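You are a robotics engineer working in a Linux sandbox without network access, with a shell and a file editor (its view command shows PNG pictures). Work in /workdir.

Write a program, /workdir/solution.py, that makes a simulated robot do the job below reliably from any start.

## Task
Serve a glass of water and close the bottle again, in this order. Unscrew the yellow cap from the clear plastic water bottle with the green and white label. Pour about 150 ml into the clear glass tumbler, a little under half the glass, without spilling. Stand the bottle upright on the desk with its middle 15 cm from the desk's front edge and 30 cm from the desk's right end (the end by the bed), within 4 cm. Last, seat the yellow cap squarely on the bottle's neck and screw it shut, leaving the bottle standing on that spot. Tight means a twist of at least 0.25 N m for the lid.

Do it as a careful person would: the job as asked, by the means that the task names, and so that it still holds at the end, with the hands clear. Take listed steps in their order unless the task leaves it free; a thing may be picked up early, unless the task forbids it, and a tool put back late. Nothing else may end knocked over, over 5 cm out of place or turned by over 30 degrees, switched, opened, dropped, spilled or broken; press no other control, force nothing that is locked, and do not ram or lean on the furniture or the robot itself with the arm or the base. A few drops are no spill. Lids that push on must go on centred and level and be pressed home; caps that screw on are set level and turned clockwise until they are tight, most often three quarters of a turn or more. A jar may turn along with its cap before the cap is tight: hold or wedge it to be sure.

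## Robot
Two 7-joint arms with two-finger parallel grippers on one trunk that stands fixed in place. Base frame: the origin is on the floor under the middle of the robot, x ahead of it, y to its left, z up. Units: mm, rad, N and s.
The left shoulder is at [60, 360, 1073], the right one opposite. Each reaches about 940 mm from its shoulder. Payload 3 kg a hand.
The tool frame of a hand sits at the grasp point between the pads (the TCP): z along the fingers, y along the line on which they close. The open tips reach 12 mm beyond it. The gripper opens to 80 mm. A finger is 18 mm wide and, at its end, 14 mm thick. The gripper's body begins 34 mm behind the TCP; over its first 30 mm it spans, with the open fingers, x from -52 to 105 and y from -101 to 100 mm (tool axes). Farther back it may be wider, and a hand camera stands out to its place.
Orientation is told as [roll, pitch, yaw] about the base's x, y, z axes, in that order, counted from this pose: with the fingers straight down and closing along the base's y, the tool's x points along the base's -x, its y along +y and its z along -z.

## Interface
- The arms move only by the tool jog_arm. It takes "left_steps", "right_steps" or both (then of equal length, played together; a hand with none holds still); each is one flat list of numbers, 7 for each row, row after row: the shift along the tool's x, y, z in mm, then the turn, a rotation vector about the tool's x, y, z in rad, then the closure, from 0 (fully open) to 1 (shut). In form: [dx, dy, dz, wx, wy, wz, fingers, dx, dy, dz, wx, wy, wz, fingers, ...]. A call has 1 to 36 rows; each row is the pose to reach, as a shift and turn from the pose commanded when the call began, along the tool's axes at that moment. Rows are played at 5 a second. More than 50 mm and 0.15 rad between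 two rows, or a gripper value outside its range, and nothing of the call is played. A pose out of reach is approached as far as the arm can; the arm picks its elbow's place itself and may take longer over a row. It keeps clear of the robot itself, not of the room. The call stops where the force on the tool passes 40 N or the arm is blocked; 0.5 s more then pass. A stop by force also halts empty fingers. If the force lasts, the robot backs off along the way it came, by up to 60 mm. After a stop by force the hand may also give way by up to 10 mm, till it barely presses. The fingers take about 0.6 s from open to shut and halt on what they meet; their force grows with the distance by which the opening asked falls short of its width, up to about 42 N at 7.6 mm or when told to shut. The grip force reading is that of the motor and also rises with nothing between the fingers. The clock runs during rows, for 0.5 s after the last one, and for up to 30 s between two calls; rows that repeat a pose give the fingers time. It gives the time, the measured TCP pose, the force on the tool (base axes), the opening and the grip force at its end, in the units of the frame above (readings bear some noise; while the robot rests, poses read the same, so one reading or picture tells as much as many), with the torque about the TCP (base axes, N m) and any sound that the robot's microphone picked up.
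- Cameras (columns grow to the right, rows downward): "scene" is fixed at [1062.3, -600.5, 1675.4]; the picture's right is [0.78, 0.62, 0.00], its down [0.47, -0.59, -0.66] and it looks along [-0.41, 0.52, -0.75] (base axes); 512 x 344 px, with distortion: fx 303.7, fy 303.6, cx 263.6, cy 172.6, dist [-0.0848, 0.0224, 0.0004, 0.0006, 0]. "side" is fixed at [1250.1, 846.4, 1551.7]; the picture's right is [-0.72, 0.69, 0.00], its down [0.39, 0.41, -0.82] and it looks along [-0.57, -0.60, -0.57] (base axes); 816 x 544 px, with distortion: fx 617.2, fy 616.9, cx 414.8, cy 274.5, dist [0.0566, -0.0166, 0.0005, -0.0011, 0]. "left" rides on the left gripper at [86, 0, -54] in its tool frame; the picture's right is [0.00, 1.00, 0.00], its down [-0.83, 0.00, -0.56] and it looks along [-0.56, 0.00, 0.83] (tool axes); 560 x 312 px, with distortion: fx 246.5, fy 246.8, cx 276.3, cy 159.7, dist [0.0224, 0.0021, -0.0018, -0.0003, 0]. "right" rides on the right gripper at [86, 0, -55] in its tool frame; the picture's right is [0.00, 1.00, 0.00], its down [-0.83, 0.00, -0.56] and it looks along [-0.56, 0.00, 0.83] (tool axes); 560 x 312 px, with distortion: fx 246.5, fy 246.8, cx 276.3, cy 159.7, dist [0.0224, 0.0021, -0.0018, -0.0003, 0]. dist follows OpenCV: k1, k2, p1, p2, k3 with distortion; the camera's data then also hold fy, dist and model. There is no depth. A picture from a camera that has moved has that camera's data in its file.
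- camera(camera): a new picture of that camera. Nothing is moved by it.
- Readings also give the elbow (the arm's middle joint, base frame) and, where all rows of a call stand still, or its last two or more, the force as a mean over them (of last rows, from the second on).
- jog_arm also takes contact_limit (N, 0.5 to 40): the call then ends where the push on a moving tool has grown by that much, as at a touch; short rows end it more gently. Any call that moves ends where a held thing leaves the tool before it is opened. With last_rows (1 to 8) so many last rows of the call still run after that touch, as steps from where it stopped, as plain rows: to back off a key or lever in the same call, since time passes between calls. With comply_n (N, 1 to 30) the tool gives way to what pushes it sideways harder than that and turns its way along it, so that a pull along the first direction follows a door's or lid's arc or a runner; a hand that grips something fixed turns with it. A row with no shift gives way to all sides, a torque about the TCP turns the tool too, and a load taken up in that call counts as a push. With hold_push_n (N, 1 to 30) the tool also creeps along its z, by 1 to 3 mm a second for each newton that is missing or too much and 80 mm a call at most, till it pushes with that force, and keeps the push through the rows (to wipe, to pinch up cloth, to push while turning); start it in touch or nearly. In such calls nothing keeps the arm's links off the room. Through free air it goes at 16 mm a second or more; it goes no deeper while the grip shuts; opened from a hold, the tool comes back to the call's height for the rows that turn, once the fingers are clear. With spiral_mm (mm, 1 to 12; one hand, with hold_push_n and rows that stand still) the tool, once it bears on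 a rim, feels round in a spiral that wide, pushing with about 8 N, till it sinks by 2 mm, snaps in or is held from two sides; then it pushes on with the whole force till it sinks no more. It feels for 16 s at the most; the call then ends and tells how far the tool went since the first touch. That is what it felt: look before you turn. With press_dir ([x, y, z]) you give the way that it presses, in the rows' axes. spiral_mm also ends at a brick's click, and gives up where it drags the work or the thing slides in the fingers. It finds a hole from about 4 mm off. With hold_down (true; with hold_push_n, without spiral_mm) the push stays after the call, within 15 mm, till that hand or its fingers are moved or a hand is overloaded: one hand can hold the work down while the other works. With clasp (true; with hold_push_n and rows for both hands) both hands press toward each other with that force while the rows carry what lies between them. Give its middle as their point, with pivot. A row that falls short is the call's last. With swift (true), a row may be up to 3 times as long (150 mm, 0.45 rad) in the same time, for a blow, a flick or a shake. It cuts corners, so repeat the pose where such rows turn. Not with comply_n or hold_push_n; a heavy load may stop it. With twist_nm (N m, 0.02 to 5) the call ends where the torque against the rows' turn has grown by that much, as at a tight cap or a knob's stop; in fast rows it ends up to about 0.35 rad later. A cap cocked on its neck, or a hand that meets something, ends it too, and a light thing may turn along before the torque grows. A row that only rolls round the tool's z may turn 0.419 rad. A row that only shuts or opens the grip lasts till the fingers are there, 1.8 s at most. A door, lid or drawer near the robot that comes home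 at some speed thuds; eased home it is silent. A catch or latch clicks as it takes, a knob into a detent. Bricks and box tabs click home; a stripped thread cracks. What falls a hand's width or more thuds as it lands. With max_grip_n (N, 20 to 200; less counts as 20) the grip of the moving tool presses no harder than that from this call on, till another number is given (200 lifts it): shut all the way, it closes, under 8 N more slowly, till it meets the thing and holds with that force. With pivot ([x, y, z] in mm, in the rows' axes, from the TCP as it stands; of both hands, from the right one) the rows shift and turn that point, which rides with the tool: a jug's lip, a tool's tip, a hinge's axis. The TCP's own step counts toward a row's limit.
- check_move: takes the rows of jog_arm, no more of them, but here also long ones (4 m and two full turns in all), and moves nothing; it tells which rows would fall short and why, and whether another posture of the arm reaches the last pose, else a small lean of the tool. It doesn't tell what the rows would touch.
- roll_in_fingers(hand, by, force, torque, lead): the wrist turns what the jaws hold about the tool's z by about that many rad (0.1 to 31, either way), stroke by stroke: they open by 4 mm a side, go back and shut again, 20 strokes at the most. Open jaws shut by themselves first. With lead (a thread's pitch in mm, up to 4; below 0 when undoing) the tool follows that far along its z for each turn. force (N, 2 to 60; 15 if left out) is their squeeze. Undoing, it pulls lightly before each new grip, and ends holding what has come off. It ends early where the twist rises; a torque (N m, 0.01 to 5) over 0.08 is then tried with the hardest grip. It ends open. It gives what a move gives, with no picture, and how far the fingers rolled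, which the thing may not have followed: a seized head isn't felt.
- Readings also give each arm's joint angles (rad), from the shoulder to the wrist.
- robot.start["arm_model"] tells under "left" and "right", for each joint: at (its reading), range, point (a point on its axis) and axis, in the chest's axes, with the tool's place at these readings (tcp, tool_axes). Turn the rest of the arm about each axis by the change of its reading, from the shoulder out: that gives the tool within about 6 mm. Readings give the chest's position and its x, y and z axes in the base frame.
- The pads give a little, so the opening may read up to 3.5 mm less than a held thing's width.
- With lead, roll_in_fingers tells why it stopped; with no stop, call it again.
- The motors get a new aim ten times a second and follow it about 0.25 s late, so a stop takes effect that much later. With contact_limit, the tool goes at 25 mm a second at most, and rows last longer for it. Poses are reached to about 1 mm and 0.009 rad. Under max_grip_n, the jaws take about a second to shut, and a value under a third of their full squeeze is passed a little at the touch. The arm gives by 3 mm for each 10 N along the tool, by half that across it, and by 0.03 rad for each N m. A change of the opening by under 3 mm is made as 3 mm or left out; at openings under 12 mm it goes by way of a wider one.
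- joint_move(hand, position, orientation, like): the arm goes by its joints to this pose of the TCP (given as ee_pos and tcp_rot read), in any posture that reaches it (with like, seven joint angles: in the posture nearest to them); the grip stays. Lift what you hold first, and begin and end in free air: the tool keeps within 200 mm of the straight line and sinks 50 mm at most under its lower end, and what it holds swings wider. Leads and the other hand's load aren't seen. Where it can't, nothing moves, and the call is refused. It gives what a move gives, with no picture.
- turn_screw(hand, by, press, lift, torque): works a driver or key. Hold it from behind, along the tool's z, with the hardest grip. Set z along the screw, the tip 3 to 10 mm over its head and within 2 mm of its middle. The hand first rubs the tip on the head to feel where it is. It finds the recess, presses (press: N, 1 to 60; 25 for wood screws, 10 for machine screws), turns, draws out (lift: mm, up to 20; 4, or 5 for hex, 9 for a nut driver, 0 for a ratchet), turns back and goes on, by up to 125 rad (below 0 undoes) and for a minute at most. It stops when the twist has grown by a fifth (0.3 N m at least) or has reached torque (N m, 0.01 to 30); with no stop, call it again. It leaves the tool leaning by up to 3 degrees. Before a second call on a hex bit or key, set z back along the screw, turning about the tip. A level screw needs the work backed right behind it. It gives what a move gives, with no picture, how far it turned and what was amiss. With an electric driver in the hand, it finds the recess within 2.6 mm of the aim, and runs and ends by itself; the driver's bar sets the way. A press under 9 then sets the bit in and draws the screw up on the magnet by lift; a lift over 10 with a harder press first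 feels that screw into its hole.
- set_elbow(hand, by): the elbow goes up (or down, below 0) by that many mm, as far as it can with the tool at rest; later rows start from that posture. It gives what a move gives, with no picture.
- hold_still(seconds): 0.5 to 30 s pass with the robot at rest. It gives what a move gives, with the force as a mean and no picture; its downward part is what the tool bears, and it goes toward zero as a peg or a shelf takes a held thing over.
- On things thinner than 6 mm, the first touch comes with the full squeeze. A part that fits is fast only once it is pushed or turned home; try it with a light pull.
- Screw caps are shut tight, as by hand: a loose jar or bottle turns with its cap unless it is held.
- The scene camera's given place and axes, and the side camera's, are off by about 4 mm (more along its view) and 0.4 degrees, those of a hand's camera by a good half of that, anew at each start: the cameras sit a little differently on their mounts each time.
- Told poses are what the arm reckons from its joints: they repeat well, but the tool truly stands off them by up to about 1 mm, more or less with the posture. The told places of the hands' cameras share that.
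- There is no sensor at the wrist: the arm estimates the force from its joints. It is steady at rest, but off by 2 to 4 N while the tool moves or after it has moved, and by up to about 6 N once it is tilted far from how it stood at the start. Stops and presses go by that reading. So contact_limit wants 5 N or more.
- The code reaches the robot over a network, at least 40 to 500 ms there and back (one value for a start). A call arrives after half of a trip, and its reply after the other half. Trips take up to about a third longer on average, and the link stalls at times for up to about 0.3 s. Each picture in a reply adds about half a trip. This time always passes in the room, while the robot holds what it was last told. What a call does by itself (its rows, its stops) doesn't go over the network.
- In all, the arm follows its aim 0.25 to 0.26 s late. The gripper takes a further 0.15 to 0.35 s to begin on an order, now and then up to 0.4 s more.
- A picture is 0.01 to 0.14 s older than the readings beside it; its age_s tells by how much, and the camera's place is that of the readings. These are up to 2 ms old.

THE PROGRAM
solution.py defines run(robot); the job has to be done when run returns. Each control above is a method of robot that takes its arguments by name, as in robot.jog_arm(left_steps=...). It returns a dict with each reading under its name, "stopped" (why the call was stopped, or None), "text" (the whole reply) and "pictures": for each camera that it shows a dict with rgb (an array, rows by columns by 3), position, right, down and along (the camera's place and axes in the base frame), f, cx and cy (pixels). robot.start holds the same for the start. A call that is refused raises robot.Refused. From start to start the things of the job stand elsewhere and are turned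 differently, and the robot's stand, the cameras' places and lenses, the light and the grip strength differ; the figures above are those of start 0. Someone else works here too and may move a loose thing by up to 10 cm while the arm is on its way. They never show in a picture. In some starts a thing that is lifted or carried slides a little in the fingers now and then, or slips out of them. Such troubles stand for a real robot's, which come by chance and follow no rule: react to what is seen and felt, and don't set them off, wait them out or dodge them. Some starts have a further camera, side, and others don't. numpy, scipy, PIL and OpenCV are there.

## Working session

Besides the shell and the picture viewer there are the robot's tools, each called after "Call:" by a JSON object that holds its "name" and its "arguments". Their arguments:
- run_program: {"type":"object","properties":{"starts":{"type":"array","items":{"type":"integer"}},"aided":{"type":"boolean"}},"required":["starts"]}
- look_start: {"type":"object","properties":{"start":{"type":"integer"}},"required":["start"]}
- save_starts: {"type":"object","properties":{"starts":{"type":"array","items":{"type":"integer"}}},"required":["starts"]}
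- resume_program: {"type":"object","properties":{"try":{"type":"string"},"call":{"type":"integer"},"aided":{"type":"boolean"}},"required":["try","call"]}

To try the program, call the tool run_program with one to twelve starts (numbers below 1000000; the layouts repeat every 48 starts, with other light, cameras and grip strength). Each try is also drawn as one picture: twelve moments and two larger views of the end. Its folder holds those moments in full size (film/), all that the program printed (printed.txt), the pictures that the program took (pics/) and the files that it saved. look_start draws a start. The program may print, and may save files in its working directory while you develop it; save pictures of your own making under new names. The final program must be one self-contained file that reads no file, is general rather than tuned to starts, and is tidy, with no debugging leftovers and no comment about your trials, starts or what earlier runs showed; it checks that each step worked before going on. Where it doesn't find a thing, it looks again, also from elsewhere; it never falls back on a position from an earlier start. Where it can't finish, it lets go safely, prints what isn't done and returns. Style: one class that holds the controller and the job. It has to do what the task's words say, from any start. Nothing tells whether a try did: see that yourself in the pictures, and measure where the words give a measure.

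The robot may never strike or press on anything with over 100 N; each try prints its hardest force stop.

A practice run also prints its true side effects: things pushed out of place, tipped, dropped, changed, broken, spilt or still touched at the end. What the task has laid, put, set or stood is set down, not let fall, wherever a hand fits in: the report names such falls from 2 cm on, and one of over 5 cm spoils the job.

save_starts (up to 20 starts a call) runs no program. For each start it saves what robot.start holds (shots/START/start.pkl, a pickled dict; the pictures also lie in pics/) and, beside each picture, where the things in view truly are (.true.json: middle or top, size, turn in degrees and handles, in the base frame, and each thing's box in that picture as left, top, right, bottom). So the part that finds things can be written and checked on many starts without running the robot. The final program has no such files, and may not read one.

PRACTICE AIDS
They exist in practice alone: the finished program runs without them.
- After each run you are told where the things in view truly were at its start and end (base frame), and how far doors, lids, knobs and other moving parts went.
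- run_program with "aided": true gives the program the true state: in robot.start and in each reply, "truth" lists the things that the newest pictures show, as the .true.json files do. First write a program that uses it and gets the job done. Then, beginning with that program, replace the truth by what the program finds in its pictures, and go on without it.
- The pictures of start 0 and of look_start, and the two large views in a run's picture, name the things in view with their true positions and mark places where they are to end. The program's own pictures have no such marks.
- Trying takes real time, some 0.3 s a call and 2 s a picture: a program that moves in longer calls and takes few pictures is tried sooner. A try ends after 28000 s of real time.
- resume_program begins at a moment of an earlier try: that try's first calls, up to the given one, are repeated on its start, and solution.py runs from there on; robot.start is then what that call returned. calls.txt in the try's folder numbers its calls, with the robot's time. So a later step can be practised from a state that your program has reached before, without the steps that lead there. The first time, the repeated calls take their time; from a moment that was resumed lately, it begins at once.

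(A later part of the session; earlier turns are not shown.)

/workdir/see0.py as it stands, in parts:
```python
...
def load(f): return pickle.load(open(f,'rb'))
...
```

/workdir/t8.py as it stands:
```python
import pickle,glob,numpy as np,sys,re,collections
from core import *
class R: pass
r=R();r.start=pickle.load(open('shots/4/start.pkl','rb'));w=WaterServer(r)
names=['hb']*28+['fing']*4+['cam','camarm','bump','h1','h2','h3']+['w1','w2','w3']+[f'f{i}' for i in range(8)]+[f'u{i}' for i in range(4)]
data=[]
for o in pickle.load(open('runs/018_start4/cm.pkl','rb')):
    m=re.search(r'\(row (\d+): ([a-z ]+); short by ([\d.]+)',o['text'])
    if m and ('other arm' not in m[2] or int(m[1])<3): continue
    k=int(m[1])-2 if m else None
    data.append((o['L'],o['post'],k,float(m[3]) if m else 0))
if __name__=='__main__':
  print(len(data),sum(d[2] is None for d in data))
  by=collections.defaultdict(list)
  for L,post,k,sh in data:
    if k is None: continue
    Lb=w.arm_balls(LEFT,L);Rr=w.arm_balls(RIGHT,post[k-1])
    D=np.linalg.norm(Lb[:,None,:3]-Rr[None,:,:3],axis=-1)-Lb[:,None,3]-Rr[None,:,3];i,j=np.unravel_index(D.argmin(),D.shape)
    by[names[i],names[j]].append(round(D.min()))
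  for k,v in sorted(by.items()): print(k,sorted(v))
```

```bash
cd /workdir && sed -n 291,570p src/f_job.py
```

```text
        """Tips the bottle towards the glass, or back. Returns why it was stopped, or None."""
        positions, axes, _ = self.pour_poses(self.pour_plan, np.linspace(self.tilt, tilt, 40))
        stopped = None if self.tilt else self.move(LEFT, (positions[0], axes[0]), speed=45)
        stopped = stopped or self.glide(LEFT, positions, axes, speed, turn_speed)
        self.tilt = np.arccos(min(self.held_bottle(*self.pose(LEFT))[1][2, 2], 1)) if stopped else tilt
        return stopped

    # ---------------------------------------------------------------- handling the cap

    def unscrew(self, place):
        """Turns the cap off the neck, which is at this place, and lifts it."""
        self.closure[RIGHT] = 0.35
        if not self.go_right(self.at_height(place, CAP_HOLD_HEIGHT + 20), self.cap_yaws()):
            raise RuntimeError("the right hand finds no way to the cap")
        for _ in range(4):
            if self.move(RIGHT, (self.at_height(place, CAP_HOLD_HEIGHT), self.from_above(self.right_attitude()[0])),
                         speed=25, contact_limit=8) and self.pose(RIGHT)[0][2] > DESK_Z + CAP_HOLD_HEIGHT + 7:
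                self.shift(RIGHT, 10 * UP, speed=25)
                continue
            self.roll(-9.0, 1.5, -THREAD_PITCH)
            if self.holds_cap():
                self.grip(RIGHT, 1.0, CAP_GRIP_N)
            stopped = self.shift(RIGHT, 24 * UP, speed=25, contact_limit=10)
            if self.see_gap(self.picture(RIGHT), place) > SEATED_GAP + 2 and not (stopped and self.holds_cap()):
                self.cap = place
                return
            self.grip(RIGHT, 0.35)
        raise RuntimeError("the cap does not come off")

    def carry_cap(self, goal, yaws, lean=0.0):
        """Carries the cap to a point. Tells if it is still held; if not, notes where it was lost."""
        stopped = self.glide(RIGHT, *self.plan_cap_route(goal, yaws, lean), 170, 0.7)
        if stopped or not self.holds_cap():
            self.cap = self.pose(RIGHT)[0][:2]
        return not stopped and self.holds_cap()

    def put_cap_down(self, place):
        """Lays the held cap on the desk. Tells if it got there in the fingers."""
        own_yaw, lean = self.right_attitude()
        lean = lean if abs(lean) > 0.2 else 0.0
        yaws = sorted([-0.6, 0.2, 1.0, 1.8, 2.6], key=lambda yaw: abs(yaw - own_yaw))
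        arrived = self.carry_cap(self.at_height(place, self.pinch_height(lean) + 11), yaws, lean)
        if arrived:
            self.shift(RIGHT, -15 * UP, speed=15, contact_limit=5)
            self.cap = place
        elif self.holds_cap():
            return False
        arrived = arrived and self.holds_cap()
        self.grip(RIGHT, 0.3)
        self.shift(RIGHT, -(LOOK_HEIGHT - CAP_HEIGHT / 2) * self.commanded[RIGHT][1][:, 2], speed=70)
        return arrived

    def pick_cap(self, leans):
        """Takes the cap from the desk, leaning the hand as little as there is room for. Tells if there was room."""
        self.closure[RIGHT] = 0.3
        plan = self.plan_pick(leans)
        if plan is None:
            return False
        way, yaw, lean = plan
        self.travel(RIGHT, *way, speed=240, turn_speed=0.7)
        if self.sight_cap(14) or lean:
            position, axes = self.at_height(self.cap, self.pinch_height(lean)), self.from_above(yaw, lean)
            self.travel(RIGHT, (position - 17 * axes[:, 2], axes), speed=60)
            self.move(RIGHT, (position, axes), speed=25, contact_limit=8)
            self.grip(RIGHT, 1.0, CAP_GRIP_N)
            if not self.holds_cap():
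                self.grip(RIGHT, 0.3)
            self.shift(RIGHT, -(15 if self.holds_cap() else 35) * axes[:, 2], speed=70)
        return True

    def turn_cap_over(self):
        """Rolls the upturned cap onto its edge with one swing of the hand, and on over it with a second one."""
        way, yaw = self.plan_flip()
        before, after = (self.from_above(yaw, lean) for lean in FLIP_LEANS)
        self.travel(RIGHT, *way, speed=240, turn_speed=0.7)
        self.sight_cap(14)
        low = self.at_height(self.cap, self.pinch_height(FLIP_LEANS[0]))
        for _ in range(2):
            self.move(RIGHT, (low + 4 * UP, before), speed=60)
            self.move(RIGHT, (low, before), speed=25, contact_limit=8)
            self.grip(RIGHT, 1.0, CAP_GRIP_N)
            self.move(RIGHT, (low + 16 * UP, before), (low + 16 * UP, after), speed=60)
            self.move(RIGHT, (low, after), speed=12, contact_limit=5)
            self.grip(RIGHT, 0.5)
            low = low - np.append(9 * self.way(yaw), 0)  # where the cap has come to stand
            self.move(RIGHT, (low + 6 * UP, after), speed=60)
        self.cap = low[:2] + 9 * self.way(yaw)
        self.travel(RIGHT, (low + 40 * UP, after), (self.at_height(self.cap, 56), before), speed=70)

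    def make_room(self):
        """Stands the bottle far to the left of the fallen cap, so that the left arm is out of the way."""
        cap = self.cap
        self.bring_to(lambda: self.plan_free_spot(lambda places: places[:, 1] > cap[1] + 260))
        self.set_down()

    def lay_cap_aside(self, side_up=None):
        """Gets the cap to lie with its top up where the right hand can take it while the bottle is on its spot."""
        for _ in range(10):
            rest = self.plan_cap_rest()
            laid = self.holds_cap() and self.put_cap_down(rest)
            if self.holds_cap():
                continue
            self.closure[RIGHT] = 0.3
            if not (laid and side_up and self.sight_cap(14)):
                crowded = self.bottle[1] < self.cap[1] + 240
                side_up = self.find_cap((0, 0) if crowded else (0, 0, -160, 160, 0, -320, 320))
            if side_up == "top" and np.linalg.norm(self.cap - rest) < 45:
                return
            if side_up == "open" and np.linalg.norm(self.cap - rest) < 20:
                self.turn_cap_over()
            elif not (side_up and self.pick_cap((0.0, -0.5, 0.35, -0.9))):
                if self.bottle[1] > self.cap[1] + 240:
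                    raise RuntimeError("the cap is out of reach" if side_up else "the cap is not to be seen")
                self.make_room()
        raise RuntimeError("the cap cannot be got ready")

    def seat_cap(self):
        """Brings the held cap to the neck and sets it on the thread. Tells if it sits there."""
        height = (RING_BOTTOM + RING_TOP) / 2 + LOOK_HEIGHT
        if not self.carry_cap(self.at_height(self.bottle, height + 4), self.cap_yaws()):
            return False
        place, axes = self.bottle, self.commanded[RIGHT][1]
        for _ in range(2):
            seen, clearness = self.see_ring(self.picture(RIGHT), place)
            place = seen if clearness > 0.2 else place
            self.move(RIGHT, (self.at_height(place, height - 4), axes), speed=30)
        for spiral in (0, 6, 10):
            if not self.holds_cap():
                break
            if spiral:
                self.shift(RIGHT, 0 * UP, hold_push_n=6, spiral_mm=spiral)
                self.commanded[RIGHT] = self.pose(RIGHT)
            else:
                self.move(RIGHT, (self.at_height(place, CAP_HOLD_HEIGHT), axes), speed=12, contact_limit=5)
            if self.holds_cap() and self.see_gap(self.picture(RIGHT), self.pose(RIGHT)[0][:2]) < SEATED_GAP:
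                return True
        self.cap = self.bottle
        self.move(RIGHT, (np.append(self.pose(RIGHT)[0][:2], DESK_Z + height), axes), speed=25)
        return False

    def tighten(self):
        """Screws the seated cap shut. Tells if it is; if not, it is off the neck again."""
        tight = False
        for _ in range(3):
            tight = "torque asked" in self.roll(12.0, TIGHT_NM, THREAD_PITCH)
            if tight:
                break
        self.grip(RIGHT, 0.3)
        self.shift(RIGHT, 34 * UP, speed=60)
        place, clearness, gap = self.sight_shut_cap()
        if tight and gap < SHUT_GAP:
            return True
        self.cap = self.bottle
        if gap < SEATED_GAP + 2 or clearness > 0.45:
            self.unscrew(place)
        return False

    # ---------------------------------------------------------------- the job

    def open_bottle(self):
        def suits(places):
            return self.cap_in_reach(places, 8) & (np.linalg.norm(places - self.corner - SPOT_FROM_CORNER, axis=1) > 80)

        self.take_bottle()
        if (np.linalg.norm(self.plan_free_spot(suits)[1] - self.bottle) > 1
                or self.gap_to_glass(self.arm_balls(LEFT, self.joints(LEFT))) < 5):
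            self.bring_to(lambda: self.plan_free_spot(suits))
            self.set_down()
        self.closure[RIGHT] = 0.35
        self.unscrew(self.centre_over_cap())
        self.lay_cap_aside("top")

    def meter(self):
        """Tips the bottle on in small steps, watching the water rise, till enough of it will have flowed.

        For many onsets of the flow it reckons what would have flowed, and goes by the one that fits the pictures.
        """
        first = self.picture(RIGHT)
        dry_wall, first_level, before, time = self.far_wall(first, first), self.level, self.poured, self.state["t"]
        onsets = self.tilt + np.arange(0, 0.75, 0.001)
        flowed, misfit, best = np.zeros(len(onsets)), np.zeros(len(onsets)), 0
        for _ in range(60):
            aim = onsets[best] + min(flowed[best] + 60, POUR_ML + 15 - before) / ML_PER_RAD
            step, opening = np.clip(aim - self.tilt, -0.01, 0.035), self.opening(LEFT)
            stopped = self.play(LEFT, *self.pour_poses(self.pour_plan, self.tilt + step * np.array([0.5, 1]))[:2])
            self.tilt += step
            wall = self.far_wall(self.picture(RIGHT), first)
            self.level = self.water_level(wall, dry_wall, first_level, self.level)
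            dry = LEVELS > (self.level + 7 if self.level else 0)
            dry_wall[dry] += 0.7 * (wall - dry_wall)[dry]
            flowed += (np.maximum(ML_PER_RAD * (self.tilt - 0.4 * step - onsets) - flowed, 0)
                       * (1 - np.exp((time - self.state["t"]) / FLOW_LAG)))
            misfit = 0.7 * misfit + np.minimum(np.abs(before + flowed - self.volume(self.level)), 25)
            best, time = np.argmin(misfit), self.state["t"]
            flow = max(ML_PER_RAD * (self.tilt - onsets[best]) - flowed[best], 0) / FLOW_LAG
            self.poured = before + flowed[best] + (0.8 * flow if flowed[best] else 0)
            if stopped or self.opening(LEFT) < opening - 3.2 or self.poured > POUR_ML - 4:
                break
            if self.tilt > LAST_TILT or (self.tilt > np.pi / 2 and not self.level):
                raise RuntimeError("not enough water shows in the glass")

    def pour(self):
        self.find_glass()
        for _ in range(5):
            room, self.pour_plan, postures = self.plan_pour(self.joints(LEFT))
            if room < -2:
                raise RuntimeError("there is no room to tip the bottle over the glass")
            start = self.held_bottle(*self.pour_poses(self.pour_plan, np.zeros(1))[:2])[0][0, :2]
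            if not self.carry(start, self.pour_plan[0]):
                continue
            if not self.glass_stays(self.watch_water, postures[::2]):
                continue
            if not self.tip(FIRST_TILT, 90, 0.3) and self.check_hold():
                self.meter()
            self.tip(0.0, 120, 0.5)
            if not self.check_hold():
                self.regrip()
            if self.poured > POUR_ML - 15:
                return
        raise RuntimeError("the bottle keeps slipping")

    def stand_on_spot(self):
        self.bring_to(lambda: self.plan_final_spot(self.joints(LEFT)))
        self.regrip()

    def on_spot(self):
        return np.linalg.norm(self.bottle - self.corner - SPOT_FROM_CORNER) < SPOT_LEEWAY + 7

    def close_bottle(self):
        for _ in range(5):
            if not self.on_spot():
                self.stand_on_spot()
            if self.pick_cap((0.0,)) and self.holds_cap() and self.seat_cap() and self.tighten():
                return
            self.lay_cap_aside()
        raise RuntimeError("the cap does not go on")

    def ground_bottle(self):
        if self.tilt:
            self.tip(0.0, 120, 0.5)
        if self.holding and self.steps_done < len(STEPS):
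            self.set_down()

    def clear_right(self):
        if self.holds_cap() and self.closure[RIGHT] == 1:
            self.put_cap_down(self.plan_cap_rest())
        if self.glass is not None:
            self.park_right()

    def clear_left(self):
        if self.closure[LEFT] or self.pose(LEFT)[0][2] < DESK_Z + BOTTLE_HEIGHT:
            self.release_bottle()
            self.travel(LEFT, *self.plan_retreat(), speed=90)

    def last_look(self):
        if self.steps_done == len(STEPS) and self.go_to_view(self.bottle, CAP_TOP, 0.9, 200):
            if self.sight_shut_cap()[1] < 0.4:
                print("The shut bottle no longer shows on its spot.")

    def serve(self):
        try:
            self.survey()
            for step in (self.open_bottle, self.pour, self.stand_on_spot, self.close_bottle):
                step()
                self.steps_done += 1
        except (RuntimeError, self.robot.Refused) as trouble:
            print(f"Gave up: {trouble}. Not done: {', '.join(STEPS[self.steps_done:])}.")
        for step in (self.ground_bottle, self.clear_right, self.clear_left, self.last_look):
            try:
                step()
            except (RuntimeError, self.robot.Refused) as trouble:
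                print(f"Could not let go cleanly: {trouble}.")


def run(robot):
    WaterServer(robot).serve()
```

```bash
cd /workdir && cat dev1.py && cat mock.py && cat mk.sh lg.sh build.py
```

```text
import pickle, sys, traceback
np.set_printoptions(precision=2,suppress=True,linewidth=200)
LOG=open('log.txt','w')
def log(*a): print(*a,file=LOG,flush=True)
def short(v):
    if isinstance(v,tuple): return '('+', '.join(short(x) for x in v)+')'
    if isinstance(v,(float,np.floating)): return f'{v:.2f}'
    if isinstance(v,np.ndarray): return str(np.round(v,1)) if v.size<8 else '..'
    if isinstance(v,(list,dict)) or callable(v): return '..'
    return str(v)[:70]
class Base(WaterServer):
    def __init__(s,robot):
        s.truth={};s.n=0;s.depth=0;super().__init__(robot)
    def take_reply(s,r,resync=()):
        for t in (r.get('truth') or []):
            o=s.truth.get(t['name'])
            if o and t['name']=='tumbler' and np.linalg.norm(np.subtract(o['centre'],t['centre']))>1.8: log('!! GLASS MOVED',o['centre'],t['centre'],s.state.get('t'))
            s.truth[t['name']]=t
        x=' | '.join(l for l in r['text'].split('\n') if not l.startswith(('left_','right_','chest','t:','left joints','right joints','taken')))
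        if x and 't' in r: log('   >> t',r['t'],x.replace('; the commanded pose now lies on the row\'s line, as far along as the tool got','').replace('; the commanded pose is now the measured one','')[:230],'L',r['left_ee_pos'],r['left_grip_width'],'R',r['right_ee_pos'],r['right_grip_width'])
        return super().take_reply(r,resync)
    def picture(s,c,tag=None):
        p=super().picture(c);tag=tag or sys._getframe(1).f_code.co_name;s.n+=1
        pickle.dump(dict(pic=p,st={k:v for k,v in s.state.items() if k not in('text','truth','arm_model')},truth={k:v for k,v in s.truth.items() if k in('water bottle','tumbler','lid','front desk strip')},slide=s.slide,hold=s.held_bottle(*s.pose(LEFT)),own={k:getattr(s,k) for k in('glass','bottle','cap','corner','level','poured','tilt','first_hold')},err={k:v.copy() for k,v in s.mount_error.items()}),open(f'{s.n:03d}_{tag}_{c}.pkl','wb'))
        return p
    def tc(s,n): return np.array(s.truth[n]['centre'])
    def tell(s,name):
        T=s.truth
        if name=='see_glass' and 'tumbler' in T: return f"true {T['tumbler']['centre'][:2]}"
        if name in('see_cap','see_gap') and 'lid' in T: return f"true {T['lid']['centre']} {T['lid']['tilt']}"
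        if name in('sight_bottle','see_ring') and 'water bottle' in T: return f"true {T['water bottle']['centre']} {T['water bottle']['tilt']}"+(f" lid {T['lid']['centre']}" if name=='see_ring' else f" own {np.round(s.bottle,1)}")
        if name=='sight_held_bottle':
            f,A=s.held_bottle(*s.pose(LEFT));return f"open {s.opening(LEFT)}"+(f" true {np.round(A.T@(s.tc('water bottle')-f)-[0,0,106.5+s.slide],1)} {T['water bottle']['tilt']}" if 'water bottle' in T else '')
        if name=='water_level': return f"tilt {np.degrees(s.tilt):.1f} poured {s.poured:.0f}"
        if name=='centre_over_cap': return f"err {s.mount_error}"
        if name in('meter','pour'): return f"poured {s.poured:.0f} level {s.level} {s.volume(s.level):.0f}"
        return ''
def traced(name):
    def f(s,*a,**k):
        big=not name.startswith(('see_','sight_','water_','plan_'))
        if big: log('  '*s.depth+f"{name} t={s.state['t']}",*map(short,a));s.depth+=1
        try: r=getattr(super(Traced,s),name)(*a,**k)
        finally: s.depth-=big
        x=s.tell(name)
        if not big or r is not None or x: log('  '*s.depth+f"#{s.n} {name} ->",short(r),x)
        return r
    return f
class Traced(Base): pass
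for _n in 'see_corner see_glass see_cap see_ring see_gap see_hollow sight_bottle sight_held_bottle water_level plan_grasp plan_pour plan_stand find_glass find_cap centre_over_cap take_bottle set_down regrip carry unscrew put_cap_down pick_cap turn_cap_over lay_cap_aside seat_cap tighten meter pour stand_on_spot close_bottle clear_left clear_right park_right'.split(): setattr(Traced,_n,traced(_n))
def run(robot):
    try: s=Traced(robot);s.serve();print('end',s.steps_done,round(s.poured),s.level)
    except Exception: log(traceback.format_exc());print(traceback.format_exc()[-300:])
"""kinematic stand-in for the robot: checks flow, reach and clearances; no physics, no real pictures"""
import os, pickle, numpy as np, sys, time, traceback, importlib
from scipy.spatial.transform import Rotation
import core
from core import *
from offl import truth
class Refused(Exception): pass
class Mock:
    Refused=Refused
    def __init__(m,i,events=None):
        m.start=pickle.load(open(f'shots/{i}/start.pkl','rb'));m.w=w=WaterServer(m)
        m.rng=np.random.default_rng(i+int(os.environ.get('SEED',0)));m.limp=False;m.bottle,w.glass,w.corner=truth(i);m.bottle=m.bottle.astype(float)
        m.q={h:w.joints(h) for h in(LEFT,RIGHT)};m.cmd={h:w.pose(h) for h in m.q};m.open={h:80. for h in m.q}
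        m.off={h:w.pose(h)[0]-w.links(h,m.q[h])[3] for h in m.q}
        m.t=0;m.calls=0;m.foot=w.at_height(m.bottle,0);m.axes=np.eye(3);m.bheld=None;m.cheld=None;m.capon=True;m.cap=None;m.capaxes=np.eye(3)
        m.worst={};m.bias={h:m.rng.normal(0,2,3)*[1,1,0] for h in m.q};m.vol=0;m.onset=np.radians(77);m.events=events or {};m.notes=[]
        m.start.update(m.reply(None))
    def pose(m,h):
        f,_,_,t=m.w.links(h,m.q[h]);return t+m.off[h],f[6]
    def cappos(m): return m.foot+m.axes[:,2]*210 if m.capon else m.cap
    def truth(m):
        tl=lambda A:round(np.degrees(np.arccos(np.clip(A[2,2],-1,1))))
        return [dict(name='water bottle',centre=list(m.foot+m.axes[:,2]*106.5),tilt=tl(m.axes)),dict(name='tumbler',centre=[*m.w.glass,826.],tilt=0),dict(name='lid',centre=list(m.cappos()),tilt=tl(m.axes if m.capon else m.capaxes)),dict(name='front desk strip',top=[*(m.w.corner+[135,665]),780])]
    def reply(m,stop,**k):
        m.calls+=1;r=dict(stopped=stop,text=stop or '',t=round(m.t,1),truth=m.truth(),**k)
        for h in m.q:
            p,A=m.pose(h);r[h+'_ee_pos']=np.round(p,1).tolist();r[h+'_tcp_rot']=Rotation.from_matrix(A@FINGERS_DOWN).as_euler('xyz').tolist();r[h+'_joint angles']=m.q[h].tolist();r[h+'_grip_width']=m.open[h];r[h+'_finger_force']=0;r[h+'_contact_force']=[0,0,0];r[h+'_mean force']=[0,0,m.vol/102]
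        return r
    def note(m,k,v):
        if v<m.worst.get(k,(1e9,))[0]:
            f=sys._getframe();names=[]
            while f: names.append(f.f_code.co_name);f=f.f_back
            m.worst[k]=(round(float(v)),'<'.join([n for n in names if n not in('note','step','jog_arm','play','move','travel','glide','shift','serve','run','<module>','go','joint_move','swing','f')][:2]))
    def step(m,h):
        w=m.w;p,A=m.pose(h)
        if h==LEFT and m.bheld: m.foot=p+A@m.bheld[0];m.axes=A@m.bheld[1];m.axes[2,2]>.999 and m.note('bedge',m.foot[0]-w.corner[0])
        if h==RIGHT and m.cheld: m.cap=p+A@m.cheld[0];m.capaxes=A@m.cheld[1];m.note('capedge',(m.cap[:2]-w.corner).min());m.note('capglass',np.linalg.norm(m.cap[:2]-w.glass))
        B=w.arm_balls(h,m.q[h]);B[:,:3]+=m.off[h];o=RIGHT if h==LEFT else LEFT;O=w.arm_balls(o,m.q[o]);O[:,:3]+=m.off[o];bb=w.placed(BOTTLE_BALLS,m.foot,m.axes)
        m.note(h[0]+'desk',w.gap_to_desk(B));m.note(h[0]+'glass',w.gap_to_glass(B));m.note('arms',w.gap_between(B,O));m.note('bglass',w.gap_to_glass(bb))
        m.note(h[0]+'bottle',w.gap_between(np.delete(B,[28,29,30,31],0),bb))
    def flow(m,dt):
        m.t+=dt;tilt=np.arccos(np.clip(m.axes[2,2],-1,1));eq=np.degrees(tilt-m.onset)*19
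        if eq>m.vol and not m.capon: m.vol+=(eq-m.vol)*(1-np.exp(-dt/3.5))
    def fingers(m,h,c):
        p,A=m.pose(h);want=80*(1-c)
        if h==LEFT:
            if m.limp and c>.9: return
            m.limp=False
            near=np.linalg.norm(np.cross(p-m.foot,m.axes[:,2]))<14
            if want<60 and (m.bheld or near): m.bheld=m.bheld or (A.T@(m.foot-p),A.T@m.axes);m.open[h]=58.;return
            if m.bheld: m.bheld=None;m.note('drop',780-m.foot[2]);m.foot[2]=780;m.axes=np.eye(3)
        if not(h==LEFT and not m.capon and False):
            near=np.linalg.norm(p-m.cappos())<15 and h==RIGHT
            if want<32 and near:
                if not m.capon: m.cheld=m.cheld or (A.T@(m.cap-p),A.T@m.capaxes)
                m.open[h]=30.7;return
            if h==RIGHT and m.cheld:
                m.cheld=None;m.note('capdrop',786.5-m.cap[2]);m.cap[2]=786.5
                if abs(m.capaxes[2,2])>.6: m.capaxes=np.diag([1.,1,1] if m.capaxes[2,2]>0 else [1.,-1,-1])
        m.open[h]=want
    def jog_arm(m,left_steps=None,right_steps=None,contact_limit=None,**k):
        h=LEFT if left_steps else RIGHT;rows=np.array(left_steps or right_steps).reshape(-1,7);assert len(rows)<=36
        p0,A0=m.cmd[h];P=p0+rows[:,:3]@A0.T;AA=A0@Rotation.from_rotvec(rows[:,3:6]).as_matrix();pp,pa=p0,A0;stop=None
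        for p,A in zip(P,AA):
            if np.linalg.norm(p-pp)>50.01 or Rotation.from_matrix(A@pa.T).magnitude()>.1501: raise Refused('row too long')
            pp,pa=p,A
        for n,(p,A,c) in enumerate(zip(P,AA,rows[:,6])):
            q,miss=m.w.follow(h,m.q[h],(p-m.off[h])[None,None],A[None,None]);m.q[h]=q[0,0];m.note(h[0]+'miss',-miss[0,0]);m.cmd[h]=(p,A);m.step(h);m.fingers(h,c);m.flow(.2)
            if contact_limit and (h==LEFT and m.bheld and m.foot[2]<779.5 or h==RIGHT and (p[2]<792.5 or m.cheld and np.linalg.norm(m.cap[:2]-m.foot[:2])<20 and m.cap[2]<993.5)): stop='the force on the tool changed by as much as was asked';break
            stop=m.event(h)
            if stop: break
        m.flow(.9);return m.reply(stop)
    def event(m,h):
        e=m.events
        if h==RIGHT and m.cheld and 'cap' in e:
            e['cap'][0]-=1
            if e['cap'][0]<0:
                _,d,flip=e.pop('cap');m.cheld=None;m.cap=np.append(m.cap[:2]+d,786.5);m.capaxes=np.diag([1.,flip,flip]);m.open[h]=5.;m.notes.append(f'cap fell at {m.cap[:2].round()}');return 'the held thing left the tool'
        if h==LEFT and m.bheld and 'bottle' in e and m.foot[2]>790 and m.axes[2,2]>.99:
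            e['bottle']-=1
            if e['bottle']<0: e.pop('bottle');m.bheld=None;m.foot[2]=780;m.open[h]=51.;m.limp=True;m.notes.append('bottle fell')
        if h==LEFT and m.bheld and 'glass' in e:
            e['glass'][0]-=1
            if e['glass'][0]<0:
                d=e.pop('glass')[1];g=m.w.glass+d
                if np.linalg.norm(g-m.foot[:2])>150 and 45<g[0]-m.w.corner[0]<240 and np.linalg.norm(g-m.w.corner-SPOT_FROM_CORNER)>100: m.w.glass=g;m.notes.append('glass moved')
    def joint_move(m,hand,position,orientation,like=None):
        A=Rotation.from_euler('xyz',orientation).as_matrix()@FINGERS_DOWN;p=np.array(position)
        q,miss=m.w.follow(hand,np.array(like),np.repeat((p-m.off[hand])[None,None],4,1),np.repeat(A[None,None],4,1));m.note('swingmiss',-miss[0,-1])
        q0=m.q[hand]
        for s in np.linspace(0,1,12): m.q[hand]=q0+s*(q[0,-1]-q0);m.step(hand)
        m.cmd[hand]=m.pose(hand);m.flow(5);return m.reply(None)
    def roll_in_fingers(m,hand,by,force=15,torque=None,lead=None):
        p,A=m.pose(hand);m.flow(25);m.note('capaim',-np.linalg.norm(p[:2]-m.foot[:2]))
        if by<0:
            m.cap=m.cappos();m.capon=False;m.cheld=(A.T@(m.cap-p),A.T);m.open[hand]=31.;goal=p+[0,0,8];dq=-1.9;why='it has come off its thread and is still held'
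        else: m.cheld=None;m.capon=True;m.open[hand]=48.;goal=p-[0,0,3];dq=.6;why='the twist at the wrist rose to the torque asked for'
        m.q[hand][6]+=dq;m.q[hand]=m.w.follow(hand,m.q[hand],(goal-m.off[hand])[None,None],m.pose(hand)[1][None,None])[0][0,0];m.cmd[hand]=m.pose(hand);m.step(hand)
        return m.reply(why,**{'fingers rolled':by*.5})
    def hold_still(m,seconds): m.flow(seconds+.85);return m.reply(None)
    def camera(m,camera):
        m.flow(.35);p,A=m.pose(camera if camera in m.q else RIGHT)
        pic=dict(rgb=np.zeros((8,8,3),np.uint8),position=p+A@[86,0,-55],right=A@[0,1,0],down=A@[-.83,0,-.56],along=A@[-.56,0,.83],f=246.5,cx=276.,cy=160.)
        pic['A']=A;pic['hand']=camera;pic['true']=pic['position'].copy();pic['position']=pic['position']+A@m.bias[camera];return dict(m.reply(None),pictures={camera:pic})

def seeing(m,cls):
    def vis(s,p,P):
        u,v=s.project(p,P)
        if not(8<u<552 and 8<v<304 and (P-p['position'])@p['along']>20): return False
        if p['hand']==RIGHT:
            ray=P+np.linspace(0,1,40)[:,None]*(p['true']-P);ray=ray[np.linalg.norm(ray-P,axis=1)>45]
            if len(ray) and m.w.gap_between(np.column_stack([ray,np.zeros(len(ray))]),np.vstack([m.w.arm_balls(LEFT,m.q[LEFT]),m.w.placed(BOTTLE_BALLS,m.foot,m.axes)]))<0: return False
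        return True
    def found(s,p,P,places,tol=5):
        x=P[:2]+(p['position']-p['true'])[:2]+m.rng.normal(0,.4,2)
        return (x,.85) if vis(s,p,P) and np.linalg.norm(places[:,:2]-x,axis=1).min()<tol else (places[m.rng.integers(len(places)),:2],.2)
    class T(cls):
        def see_corner(s,p): return m.w.corner+6+m.rng.normal(0,3,2),.9
        def see_glass(s,ps,places):
            def one(p):
                x=m.w.glass+(p['position']-p['true'])[:2]+m.rng.normal(0,.4,2);sh=np.mean([vis(s,p,P) for P in m.w.at_height(m.w.glass+38*m.w.way(np.arange(12)*np.pi/6),92)])
                return (x,.75*sh) if sh>.3 and np.linalg.norm(places-x,axis=1).min()<5 else (places[m.rng.integers(len(places))],.2)
            return max(map(one,ps),key=lambda r:r[1])
        def see_cap(s,p,places,bottom,top):
            c=m.cappos();return found(s,p,c,places) if (c[2]>900)==(bottom>100) and not m.cheld else (places[0],.1)
        def see_ring(s,p,g): return found(s,p,m.foot+m.axes[:,2]*201,g[None],20)
        def see_hollow(s,p,pl): return m.capaxes[2,2]<0
        def see_gap(s,p,pl): return 0. if m.capon else min(12,m.cap[2]-989.5) if m.cheld and np.linalg.norm(m.cap[:2]-m.foot[:2])<8 else 12.
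        def sight_held_bottle(s,*a):
            s.picture(LEFT);f,A=s.held_bottle(*s.pose(LEFT));d=(m.foot-f)@A-[0,0,s.slide]+[6,(m.bias[LEFT]-s.mount_error[LEFT])[1],0];return d,.8 if abs(d[2])<12 else .2
        def see_label(s,p,feet,step):
            x,c=found(s,p,m.foot+[0,0,65],feet);return np.append(x,780),c
        def far_wall(s,*a): return np.zeros((len(LEVELS),1,3))
        def water_level(s,*a): return np.interp(m.vol,[s.volume(h) for h in range(11,90)],range(11,90))+m.rng.normal(0,1) if m.vol>8 else 0.
        def picture(s,c): return WaterServer.picture(s,c)
    return T
if __name__=='__main__':
    import io,contextlib
    os.makedirs('/tmp/mock',exist_ok=True)
    ev=eval(sys.argv[2]) if len(sys.argv)>2 else (lambda i:{})
    for i in eval(sys.argv[1]):
        src=open('core.py').read()+open('dev1.py').read().replace("open('log.txt'",f"open('/tmp/mock/log{i}.txt'").replace('class Traced(Base)','class Traced(SEE(Base))')
        m=Mock(i,ev(i));t=time.time();S=dict(SEE=lambda c:seeing(m,c));exec(compile(src,'solution.py','exec'),S)
        w=S['Traced'](m);out=io.StringIO()
        try:
            with contextlib.redirect_stdout(out): w.serve()
            res='ok' if not out.getvalue() else 'FAIL '+out.getvalue().replace('\n',' ')
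        except Exception as e: res='FAIL '+repr(e)+' @'+'<'.join(f'{f.name}:{f.lineno}' for f in traceback.extract_tb(e.__traceback__)[::-1][:4])
        m.note('off',-np.linalg.norm(m.foot[:2]-m.w.corner-SPOT_FROM_CORNER));m.note('vol',-abs(m.vol-150))
        lim=dict(ldesk=3,rdesk=-3,lglass=3,rglass=3,arms=2,bglass=5,lbottle=-6,rbottle=2,lmiss=-2,rmiss=-2,swingmiss=-2,capedge=20,capglass=40,drop=-4,capdrop=-14,capaim=-4,off=-32,vol=-18,bedge=-20)
        print(i,res,f't={m.t:.0f} calls={m.calls} cpu={time.time()-t:.0f} vol={m.vol:.0f} off={-m.worst["off"][0]}',{k:v for k,v in m.worst.items() if v[0]<lim[k]},*m.notes,flush=True)
#!/bin/bash
cd /workdir
OMP_NUM_THREADS=1 python3 mock.py "range(0,36,2)" "${1:-lambda i:{\}}" > /tmp/m1.txt 2>&1 & OMP_NUM_THREADS=1 python3 mock.py "range(1,36,2)" "${1:-lambda i:{\}}" > /tmp/m2.txt 2>&1; wait
sort -n /tmp/m1.txt /tmp/m2.txt | grep -v ' ok .*{}' | cut -c1-330; echo "clean: $(cat /tmp/m1.txt /tmp/m2.txt | grep -c ' ok .*{}')"
#!/bin/bash
# compact log
for d in "$@"; do echo "=== $d"; sed 's/np.float64//g; s/stopped in row [0-9]* //; s/the force on the tool changed by as much as was asked/touch/' runs/$d/log.txt | grep -vE "plan_|water_level -> 0.00|-> True $|see_glass|park_right|clear_|^ *(find_glass|meter|set_down|pour|stand_on_spot|close_bottle|take_bottle|centre_over_cap|tighten|seat_cap|pick_cap) t=" | sed 's/^ *//' | cut -c1-170; done
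import sys
parts=['a_head','b_geom','c_ctrl','d_plan','e_see','f_job']
import os
src=''.join(open(f'src/{p}.py').read() for p in parts if os.path.exists(f'src/{p}.py'))
open('core.py','w').write(src)
open('solution.py','w').write(src+''.join('\n\n'+open(f).read() for f in sys.argv[1:]))
```

```bash
cd /workdir && cat x4.py && cat t7.py && cat t9.py | head -50 && python3 - <<'E'
import pickle,collections,re
d=pickle.load(open('runs/018_start4/cm.pkl','rb'))
print(type(d),len(d))
c=collections.Counter(re.sub(r'[-\d.]+','N',str(x[-1]))[:300] for x in d)
for k,v in c.most_common(8): print(v,k)
E
```

```text
def run(robot):
  try:
    s=Base(robot);s.corner=np.array([670.,-480]);s.glass=np.array([2000.,0]);rng=np.random.default_rng(0);out=[]
    s.travel(RIGHT,(np.array([560.,-380,1200]),s.from_above(.6)),speed=240)
    for place,head,side in (((713,-100),-1.12,1),((650,60),-.9,1),((700,-60),-.35,-1)):
        pose=s.upright_pose(np.array(place,float),head,150);q=s.side_posture(side,*pose);s.swing(LEFT,pose,q)
        B=s.arm_balls(LEFT,s.joints(LEFT));p0,A0=s.commanded[RIGHT];n=0
        while n<170:
            k=rng.choice([3,10,17,24,27,21,32,34,35,36,37,37,38,38,39,39,41,42,43,44,45,46,47]);d=rng.normal(size=3)+[0,-.5,.6];d/=np.linalg.norm(d)
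            yaw,lean=rng.uniform(-.8,2.6),rng.uniform(0,.7);A=s.from_above(yaw,lean)
            j=rng.choice([3,10,17,24,28,29,32,34,35,36,37]);off=A@HAND_BALLS[j,:3]
            P=B[k,:3]-off+d*np.linspace(300,20,33)[:,None];via=(p0+P[0])/2+[0,0,40]
            P=np.vstack([via,P]);AA=np.array([s.from_above((yaw+.6)/2,lean/2)]+[A]*33)
            path=s.chain([(p0,A0),(P[0],AA[0]),(P[1],AA[1])],8);PP=np.vstack([path[0],P[2:]]);AP=np.concatenate([path[1],AA[2:]])
            post,miss=s.follow(RIGHT,s.joints(RIGHT),PP[None],AP[None]);gap=s.gap_between(s.arm_balls(RIGHT,post[0]),B)
            if miss.max()>1 or gap[:17].min()<95 or gap.min()>0: continue
            rows=np.column_stack([(P-p0)@A0,Rotation.from_matrix(A0.T@AA).as_rotvec(),np.zeros(34)])
            r=robot.check_move(right_steps=rows.ravel().tolist());n+=1
            out.append(dict(L=s.joints(LEFT),post=post[0,15:],text=r['text'],keys=list(r)))
            if n<4: log(r['text'][:900],{k:v for k,v in r.items() if k not in('text','truth')})
    pickle.dump(out,open('cm.pkl','wb'))
  except Exception: log(traceback.format_exc())
import pickle,glob,numpy as np,sys
from core import *
class R: pass
r=R();r.start=pickle.load(open('shots/4/start.pkl','rb'));w=WaterServer(r)
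names=['hb']*28+['fing']*4+['cam','camarm','bump','h1','h2','h3']+['w1','w2','w3']+[f'f{i}' for i in range(8)]+[f'u{i}' for i in range(4)]
out=[]
for f in sorted(glob.glob(sys.argv[1])):
    d=pickle.load(open(f,'rb'));st=d['st']
    L=w.arm_balls(LEFT,np.array(st['left_joint angles']));Rr=w.arm_balls(RIGHT,np.array(st['right_joint angles']))
    D=np.linalg.norm(L[:,None,:3]-Rr[None,:,:3],axis=-1)-L[:,None,3]-Rr[None,:,3];i,j=np.unravel_index(D.argmin(),D.shape)
    out.append((round(D.min()),f[5:45],names[i],names[j],st['t']))
for o in sorted(out)[:int(sys.argv[2])]: print(*o)
from t8 import *
g=[]
for L,post,k,sh in data:
    if k is None: continue
    Lb=w.arm_balls(LEFT,L);Rr=w.arm_balls(RIGHT,post[k-1])
    D=np.linalg.norm(Lb[:,None,:3]-Rr[None,:,:3],axis=-1)-Lb[:,None,3]-Rr[None,:,3];i,j=np.unravel_index(D.argmin(),D.shape);g.append(D.min())
    if D.min()>15:
        ax,el,wr,t=w.links(LEFT,L);axr,_,_,tr=w.links(RIGHT,post[k-1]);mid=(Lb[i,:3]*(Rr[j,3])+Rr[j,:3]*(Lb[i,3]+D.min()))/(Lb[i,3]+Rr[j,3]+D.min())
        print(round(D.min()),names[i],names[j],'row',k,'Ltool',((mid-t)@ax[6]).round(),'Lwrist',((mid-wr)@ax[5]).round(),'Rtool',((mid-tr)@axr[6]).round())
print(np.percentile(g,[1,10,25,50,75,90,99]).round())
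<class 'list'> 510Traceback (most recent call last):
  File "<stdin>", line 4, in <module>
    self.update(iterable, **kwds)
    ~~~~~~~~~~~^^^^^^^^^^^^^^^^^^
    _count_elements(self, iterable)
    ~~~~~~~~~~~~~~~^^^^^^^^^^^^^^^^
  File "<stdin>", line 4, in <genexpr>
KeyError: -1
```

```bash
cd /workdir && time ./mk.sh
```

```text
clean: 36
real	1m11.768s
user	1m55.158s
sys	0m1.763s
```

```bash
cd /workdir && python3 - <<'E'
import pickle,collections,re
d=pickle.load(open('runs/018_start4/cm.pkl','rb'))
c=collections.Counter(re.sub(r'[-\d.]+','N',x['text'])[:420] for x in d)
for k,v in c.most_common(5): print(v,k)
print(d[0]['keys'])
E
python3 t9.py | tail -20; cat t8.py | head -20
```

```text
126 every row is in reach
30 right hand would fall short: row N, N, N, N, N, N, N, N, N, N, N (row N: the arm would meet the other arm; short by N mm and N rad; no clear posture reaches the last pose from here)
21 right hand would fall short: row N, N, N, N, N, N, N, N, N, N, N, N, N (row N: the arm would meet the other arm; short by N mm and N rad; no clear posture reaches the last pose from here)
20 right hand would fall short: row N, N, N, N, N, N, N (row N: the arm would meet the other arm; short by N mm and N rad; no clear posture reaches the last pose from here)
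19 right hand would fall short: row N, N, N, N, N, N, N, N (row N: the arm would meet the other arm; short by N mm and N rad; no clear posture reaches the last pose from here)
['stopped', 'text', 'right hand would fall short', 'truth', 'pictures']
15 u0 hb row 18 Ltool [-168. -322. -417.] Lwrist [ 257.  116. -210.] Rtool [-22.  96. -42.]
18 w2 hb row 30 Ltool [  19.  -72. -221.] Lwrist [-52.  65. -14.] Rtool [-27. -99. -89.]
24 f2 h2 row 25 Ltool [-171. -222. -326.] Lwrist [ 189.   41. -119.] Rtool [ -11.  -44. -167.]
17 w1 hb row 27 Ltool [ -13.  -90. -192.] Lwrist [-30.  70.  15.] Rtool [ 21. -96. -93.]
20 f2 hb row 31 Ltool [-155. -147. -322.] Lwrist [ 121.   44. -115.] Rtool [ 22.  95. -94.]
17 f2 hb row 25 Ltool [-171. -166. -320.] Lwrist [ 144.   53. -113.] Rtool [ 20.  98. -91.]
18 f2 hb row 26 Ltool [-146. -142. -337.] Lwrist [ 110.   45. -130.] Rtool [-28. -93. -93.]
17 w2 fing row 25 Ltool [ -63.  -48. -200.] Lwrist [-47.  67.   7.] Rtool [ -4. -50.  10.]
20 w3 hb row 17 Ltool [  55.  -21. -269.] Lwrist [-147.    0.  -62.] Rtool [-21. -96. -93.]
22 w3 bump row 20 Ltool [ -30.  -36. -285.] Lwrist [-72.  44. -78.] Rtool [-48.  -2. -43.]
18 w3 h1 row 22 Ltool [  42.  -56. -233.] Lwrist [-147.   37.  -26.] Rtool [ -34.  -29. -130.]
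16 w3 fing row 23 Ltool [ -13.  -41. -280.] Lwrist [-90.  43. -73.] Rtool [-9. 45.  7.]
[-46. -22.  -5.   1.   6.  11.  19.]
import pickle,glob,numpy as np,sys,re,collections
from core import *
class R: pass
r=R();r.start=pickle.load(open('shots/4/start.pkl','rb'));w=WaterServer(r)
names=['hb']*28+['fing']*4+['cam','camarm','bump','h1','h2','h3']+['w1','w2','w3']+[f'f{i}' for i in range(8)]+[f'u{i}' for i in range(4)]
data=[]
for o in pickle.load(open('runs/018_start4/cm.pkl','rb')):
    m=re.search(r'\(row (\d+): ([a-z ]+); short by ([\d.]+)',o['text'])
    if m and ('other arm' not in m[2] or int(m[1])<3): continue
    k=int(m[1])-2 if m else None
    data.append((o['L'],o['post'],k,float(m[3]) if m else 0))
if __name__=='__main__':
  print(len(data),sum(d[2] is None for d in data))
  by=collections.defaultdict(list)
  for L,post,k,sh in data:
    if k is None: continue
    Lb=w.arm_balls(LEFT,L);Rr=w.arm_balls(RIGHT,post[k-1])
    D=np.linalg.norm(Lb[:,None,:3]-Rr[None,:,:3],axis=-1)-Lb[:,None,3]-Rr[None,:,3];i,j=np.unravel_index(D.argmin(),D.shape)
    by[names[i],names[j]].append(round(D.min()))
  for k,v in sorted(by.items()): print(k,sorted(v))
```

```bash
cd /workdir && python3 t7.py 'runs/01[67]_start*/*.pkl' 45 | cut -c1-90; ls runs | tail -22 | tr '\n' ' '
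```

```text
7 017_start4/012_sight_held_bottle_left.pk f6 fing 73.8
9 016_start10/042_sight_held_bottle_left.p f6 bump 194.0
9 016_start10/044_sight_bottle_left.pkl f6 bump 204.1
11 016_start15/058_seat_cap_right.pkl bump fing 236.6
13 016_start10/043_sight_bottle_left.pkl f6 bump 201.9
14 016_start1/052_seat_cap_right.pkl bump fing 219.1
14 017_start13/056_seat_cap_right.pkl bump fing 202.6
15 016_start10/049_seat_cap_right.pkl bump fing 231.9
15 017_start3/058_seat_cap_right.pkl bump fing 245.3
16 016_start0/049_seat_cap_right.pkl bump fing 232.9
16 017_start2/051_seat_cap_right.pkl bump fing 262.2
16 017_start8/057_seat_cap_right.pkl bump fing 226.7
17 016_start10/045_sight_held_bottle_left.p f6 bump 208.4
17 017_start31/017_find_glass_right.pkl f6 bump 138.8
19 017_start3/057_seat_cap_right.pkl bump fing 239.2
21 016_start1/051_seat_cap_right.pkl bump fing 212.2
23 017_start7/005_find_glass_right.pkl hb w3 23.2
24 017_start11/019_find_glass_right.pkl f6 bump 114.4
28 016_start15/057_seat_cap_right.pkl bump fing 232.9
30 017_start7/021_find_glass_right.pkl f1 hb 152.7
30 017_start7/028_find_glass_right.pkl f1 hb 178.5
32 017_start2/050_seat_cap_right.pkl bump fing 258.1
32 017_start3/056_seat_cap_right.pkl bump fing 235.6
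33 016_start10/048_seat_cap_right.pkl bump fing 227.3
33 016_start15/059_sight_shut_cap_right.pkl f6 cam 267.3
33 017_start13/055_seat_cap_right.pkl bump fing 198.9
33 017_start2/052_sight_shut_cap_right.pkl f6 cam 293.8
34 016_start1/050_seat_cap_right.pkl bump fing 208.9
34 017_start8/056_seat_cap_right.pkl bump fing 222.9
35 016_start0/048_seat_cap_right.pkl bump fing 228.3
35 017_start9/024_find_glass_right.pkl bump fing 133.7
36 016_start0/015_unscrew_right.pkl bump fing 96.0
36 017_start11/017_find_glass_right.pkl bump fing 106.3
37 016_start15/056_seat_cap_right.pkl bump fing 231.8
37 017_start31/015_unscrew_right.pkl f6 hb 124.4
38 016_start10/050_sight_shut_cap_right.pkl f6 cam 263.8
38 017_start13/019_unscrew_right.pkl bump fing 101.1
38 017_start3/055_seat_cap_right.pkl f6 hb 234.1
38 017_start31/014_sight_shut_cap_right.pkl f6 hb 92.9
39 016_start1/049_seat_cap_right.pkl f6 hb 207.8
39 017_start11/015_unscrew_right.pkl bump fing 93.8
39 017_start13/054_seat_cap_right.pkl bump fing 197.9
39 017_start2/049_seat_cap_right.pkl f6 hb 256.3
39 017_start3/015_unscrew_right.pkl bump fing 101.0
39 017_start4/014_sight_shut_cap_right.pkl f6 hb 84.1
011_start6 012_start1 013_start1 014_start1 015_start1 016_start0 016_start1 016_start10 016_start15 017_start11 017_start12 017_start13 017_start2 017_start3 017_start31 017_start4 017_start5 017_start6 017_start7 017_start8 017_start9 018_start4 
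```

```bash
cd /workdir && cat > t10.py <<'E'
import pickle,glob,numpy as np,sys,os
for d in sorted(glob.glob(sys.argv[1])):
    seen=[];T=None
    for f in sorted(glob.glob(d+'/*.pkl')):
        p=pickle.load(open(f,'rb'))
        if 'tumbler' in p['truth']: T=np.array(p['truth']['tumbler']['centre'][:2])
        g=p['own']['glass']
        if g is not None and T is not None and ('glass_stays' in f or 'meter' in f):
            e=tuple(np.round(g-T,1).tolist())
            if e not in seen: seen.append(e)
    print(os.path.basename(d),seen,'err',np.round(p['err']['right'][:2],1))
E
python3 t10.py 'runs/01[67]_start*'
```

```text
016_start0 [(0.2, -2.1), (0.2, -1.2)] err [ 1.4 -0.7]
016_start1 [(0.2, -3.3), (0.5, -0.4)] err [ 2.3 -0.8]
016_start10 [(-0.3, -1.2), (-0.3, 0.2)] err [ 1.1 -1.6]
016_start15 [(-3.4, 0.7), (-1.2, -2.9), (-0.3, -1.9)] err [0.8 2.2]
017_start11 [(-1.1, -0.2)] err [-2.   1.3]
017_start12 [(1.3, 0.1)] err [-2.6 -0.1]
017_start13 [(0.3, -1.8), (0.7, -0.4)] err [ 0.9 -1.3]
017_start2 [(1.8, 0.5), (1.5, 0.0), (2.5, -0.1)] err [-0.6 -0.2]
017_start3 [(-1.7, -1.6), (-1.5, -1.1), (-2.1, -2.5)] err [0.4 0.3]
017_start31 [(1.9, -0.9)] err [-0.2 -0.6]
017_start4 [(-0.4, -0.5)] err [ 2.7 -0.8]
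017_start5 [(-0.1, 0.8)] err [-1.4 -0.6]
017_start6 [(-1.8, -0.6)] err [1.8 2.4]
017_start7 [(-2.6, 0.3)] err [2.7 1.5]
017_start8 [(0.7, -1.2), (-0.7, 0.8), (-0.5, 1.3)] err [-0.1 -3. ]
017_start9 [(-3.7, -2.7)] err [5.2 1.2]
```

```bash
cd /workdir && grep -h see_glass runs/01[67]_start*/log.txt | sed 's/np.float64//g' | python3 -c "
import sys,re,numpy as np
a=[]
for l in sys.stdin:
    m=re.findall(r'-?\d+\.?\d*',l.split('->')[1])
    if len(m)==5: x,y,c,tx,ty=map(float,m);a.append((np.hypot(x-tx,y-ty),c))
a=np.array(a);near=a[:,0]<9
print(len(a),'true:',np.percentile(a[near,1],[0,2,5,10,25,50,75,100]).round(2),'false:',np.sort(a[~near,1]).round(2))
print(np.percentile(a[near,0],[50,90,99,100]).round(1))"
```

```text
232 true: [0.17 0.19 0.36 0.44 0.62 0.79 0.88 0.98] false: [0.11 0.13 0.14 0.14 0.18 0.19 0.2  0.2  0.35 0.37 0.37 0.38 0.39 0.4
 0.41 0.41 0.42 0.43 0.44 0.45 0.45 0.46 0.46 0.48 0.51 0.51 0.52]
[2.1 4.1 6.8 7.4]
```

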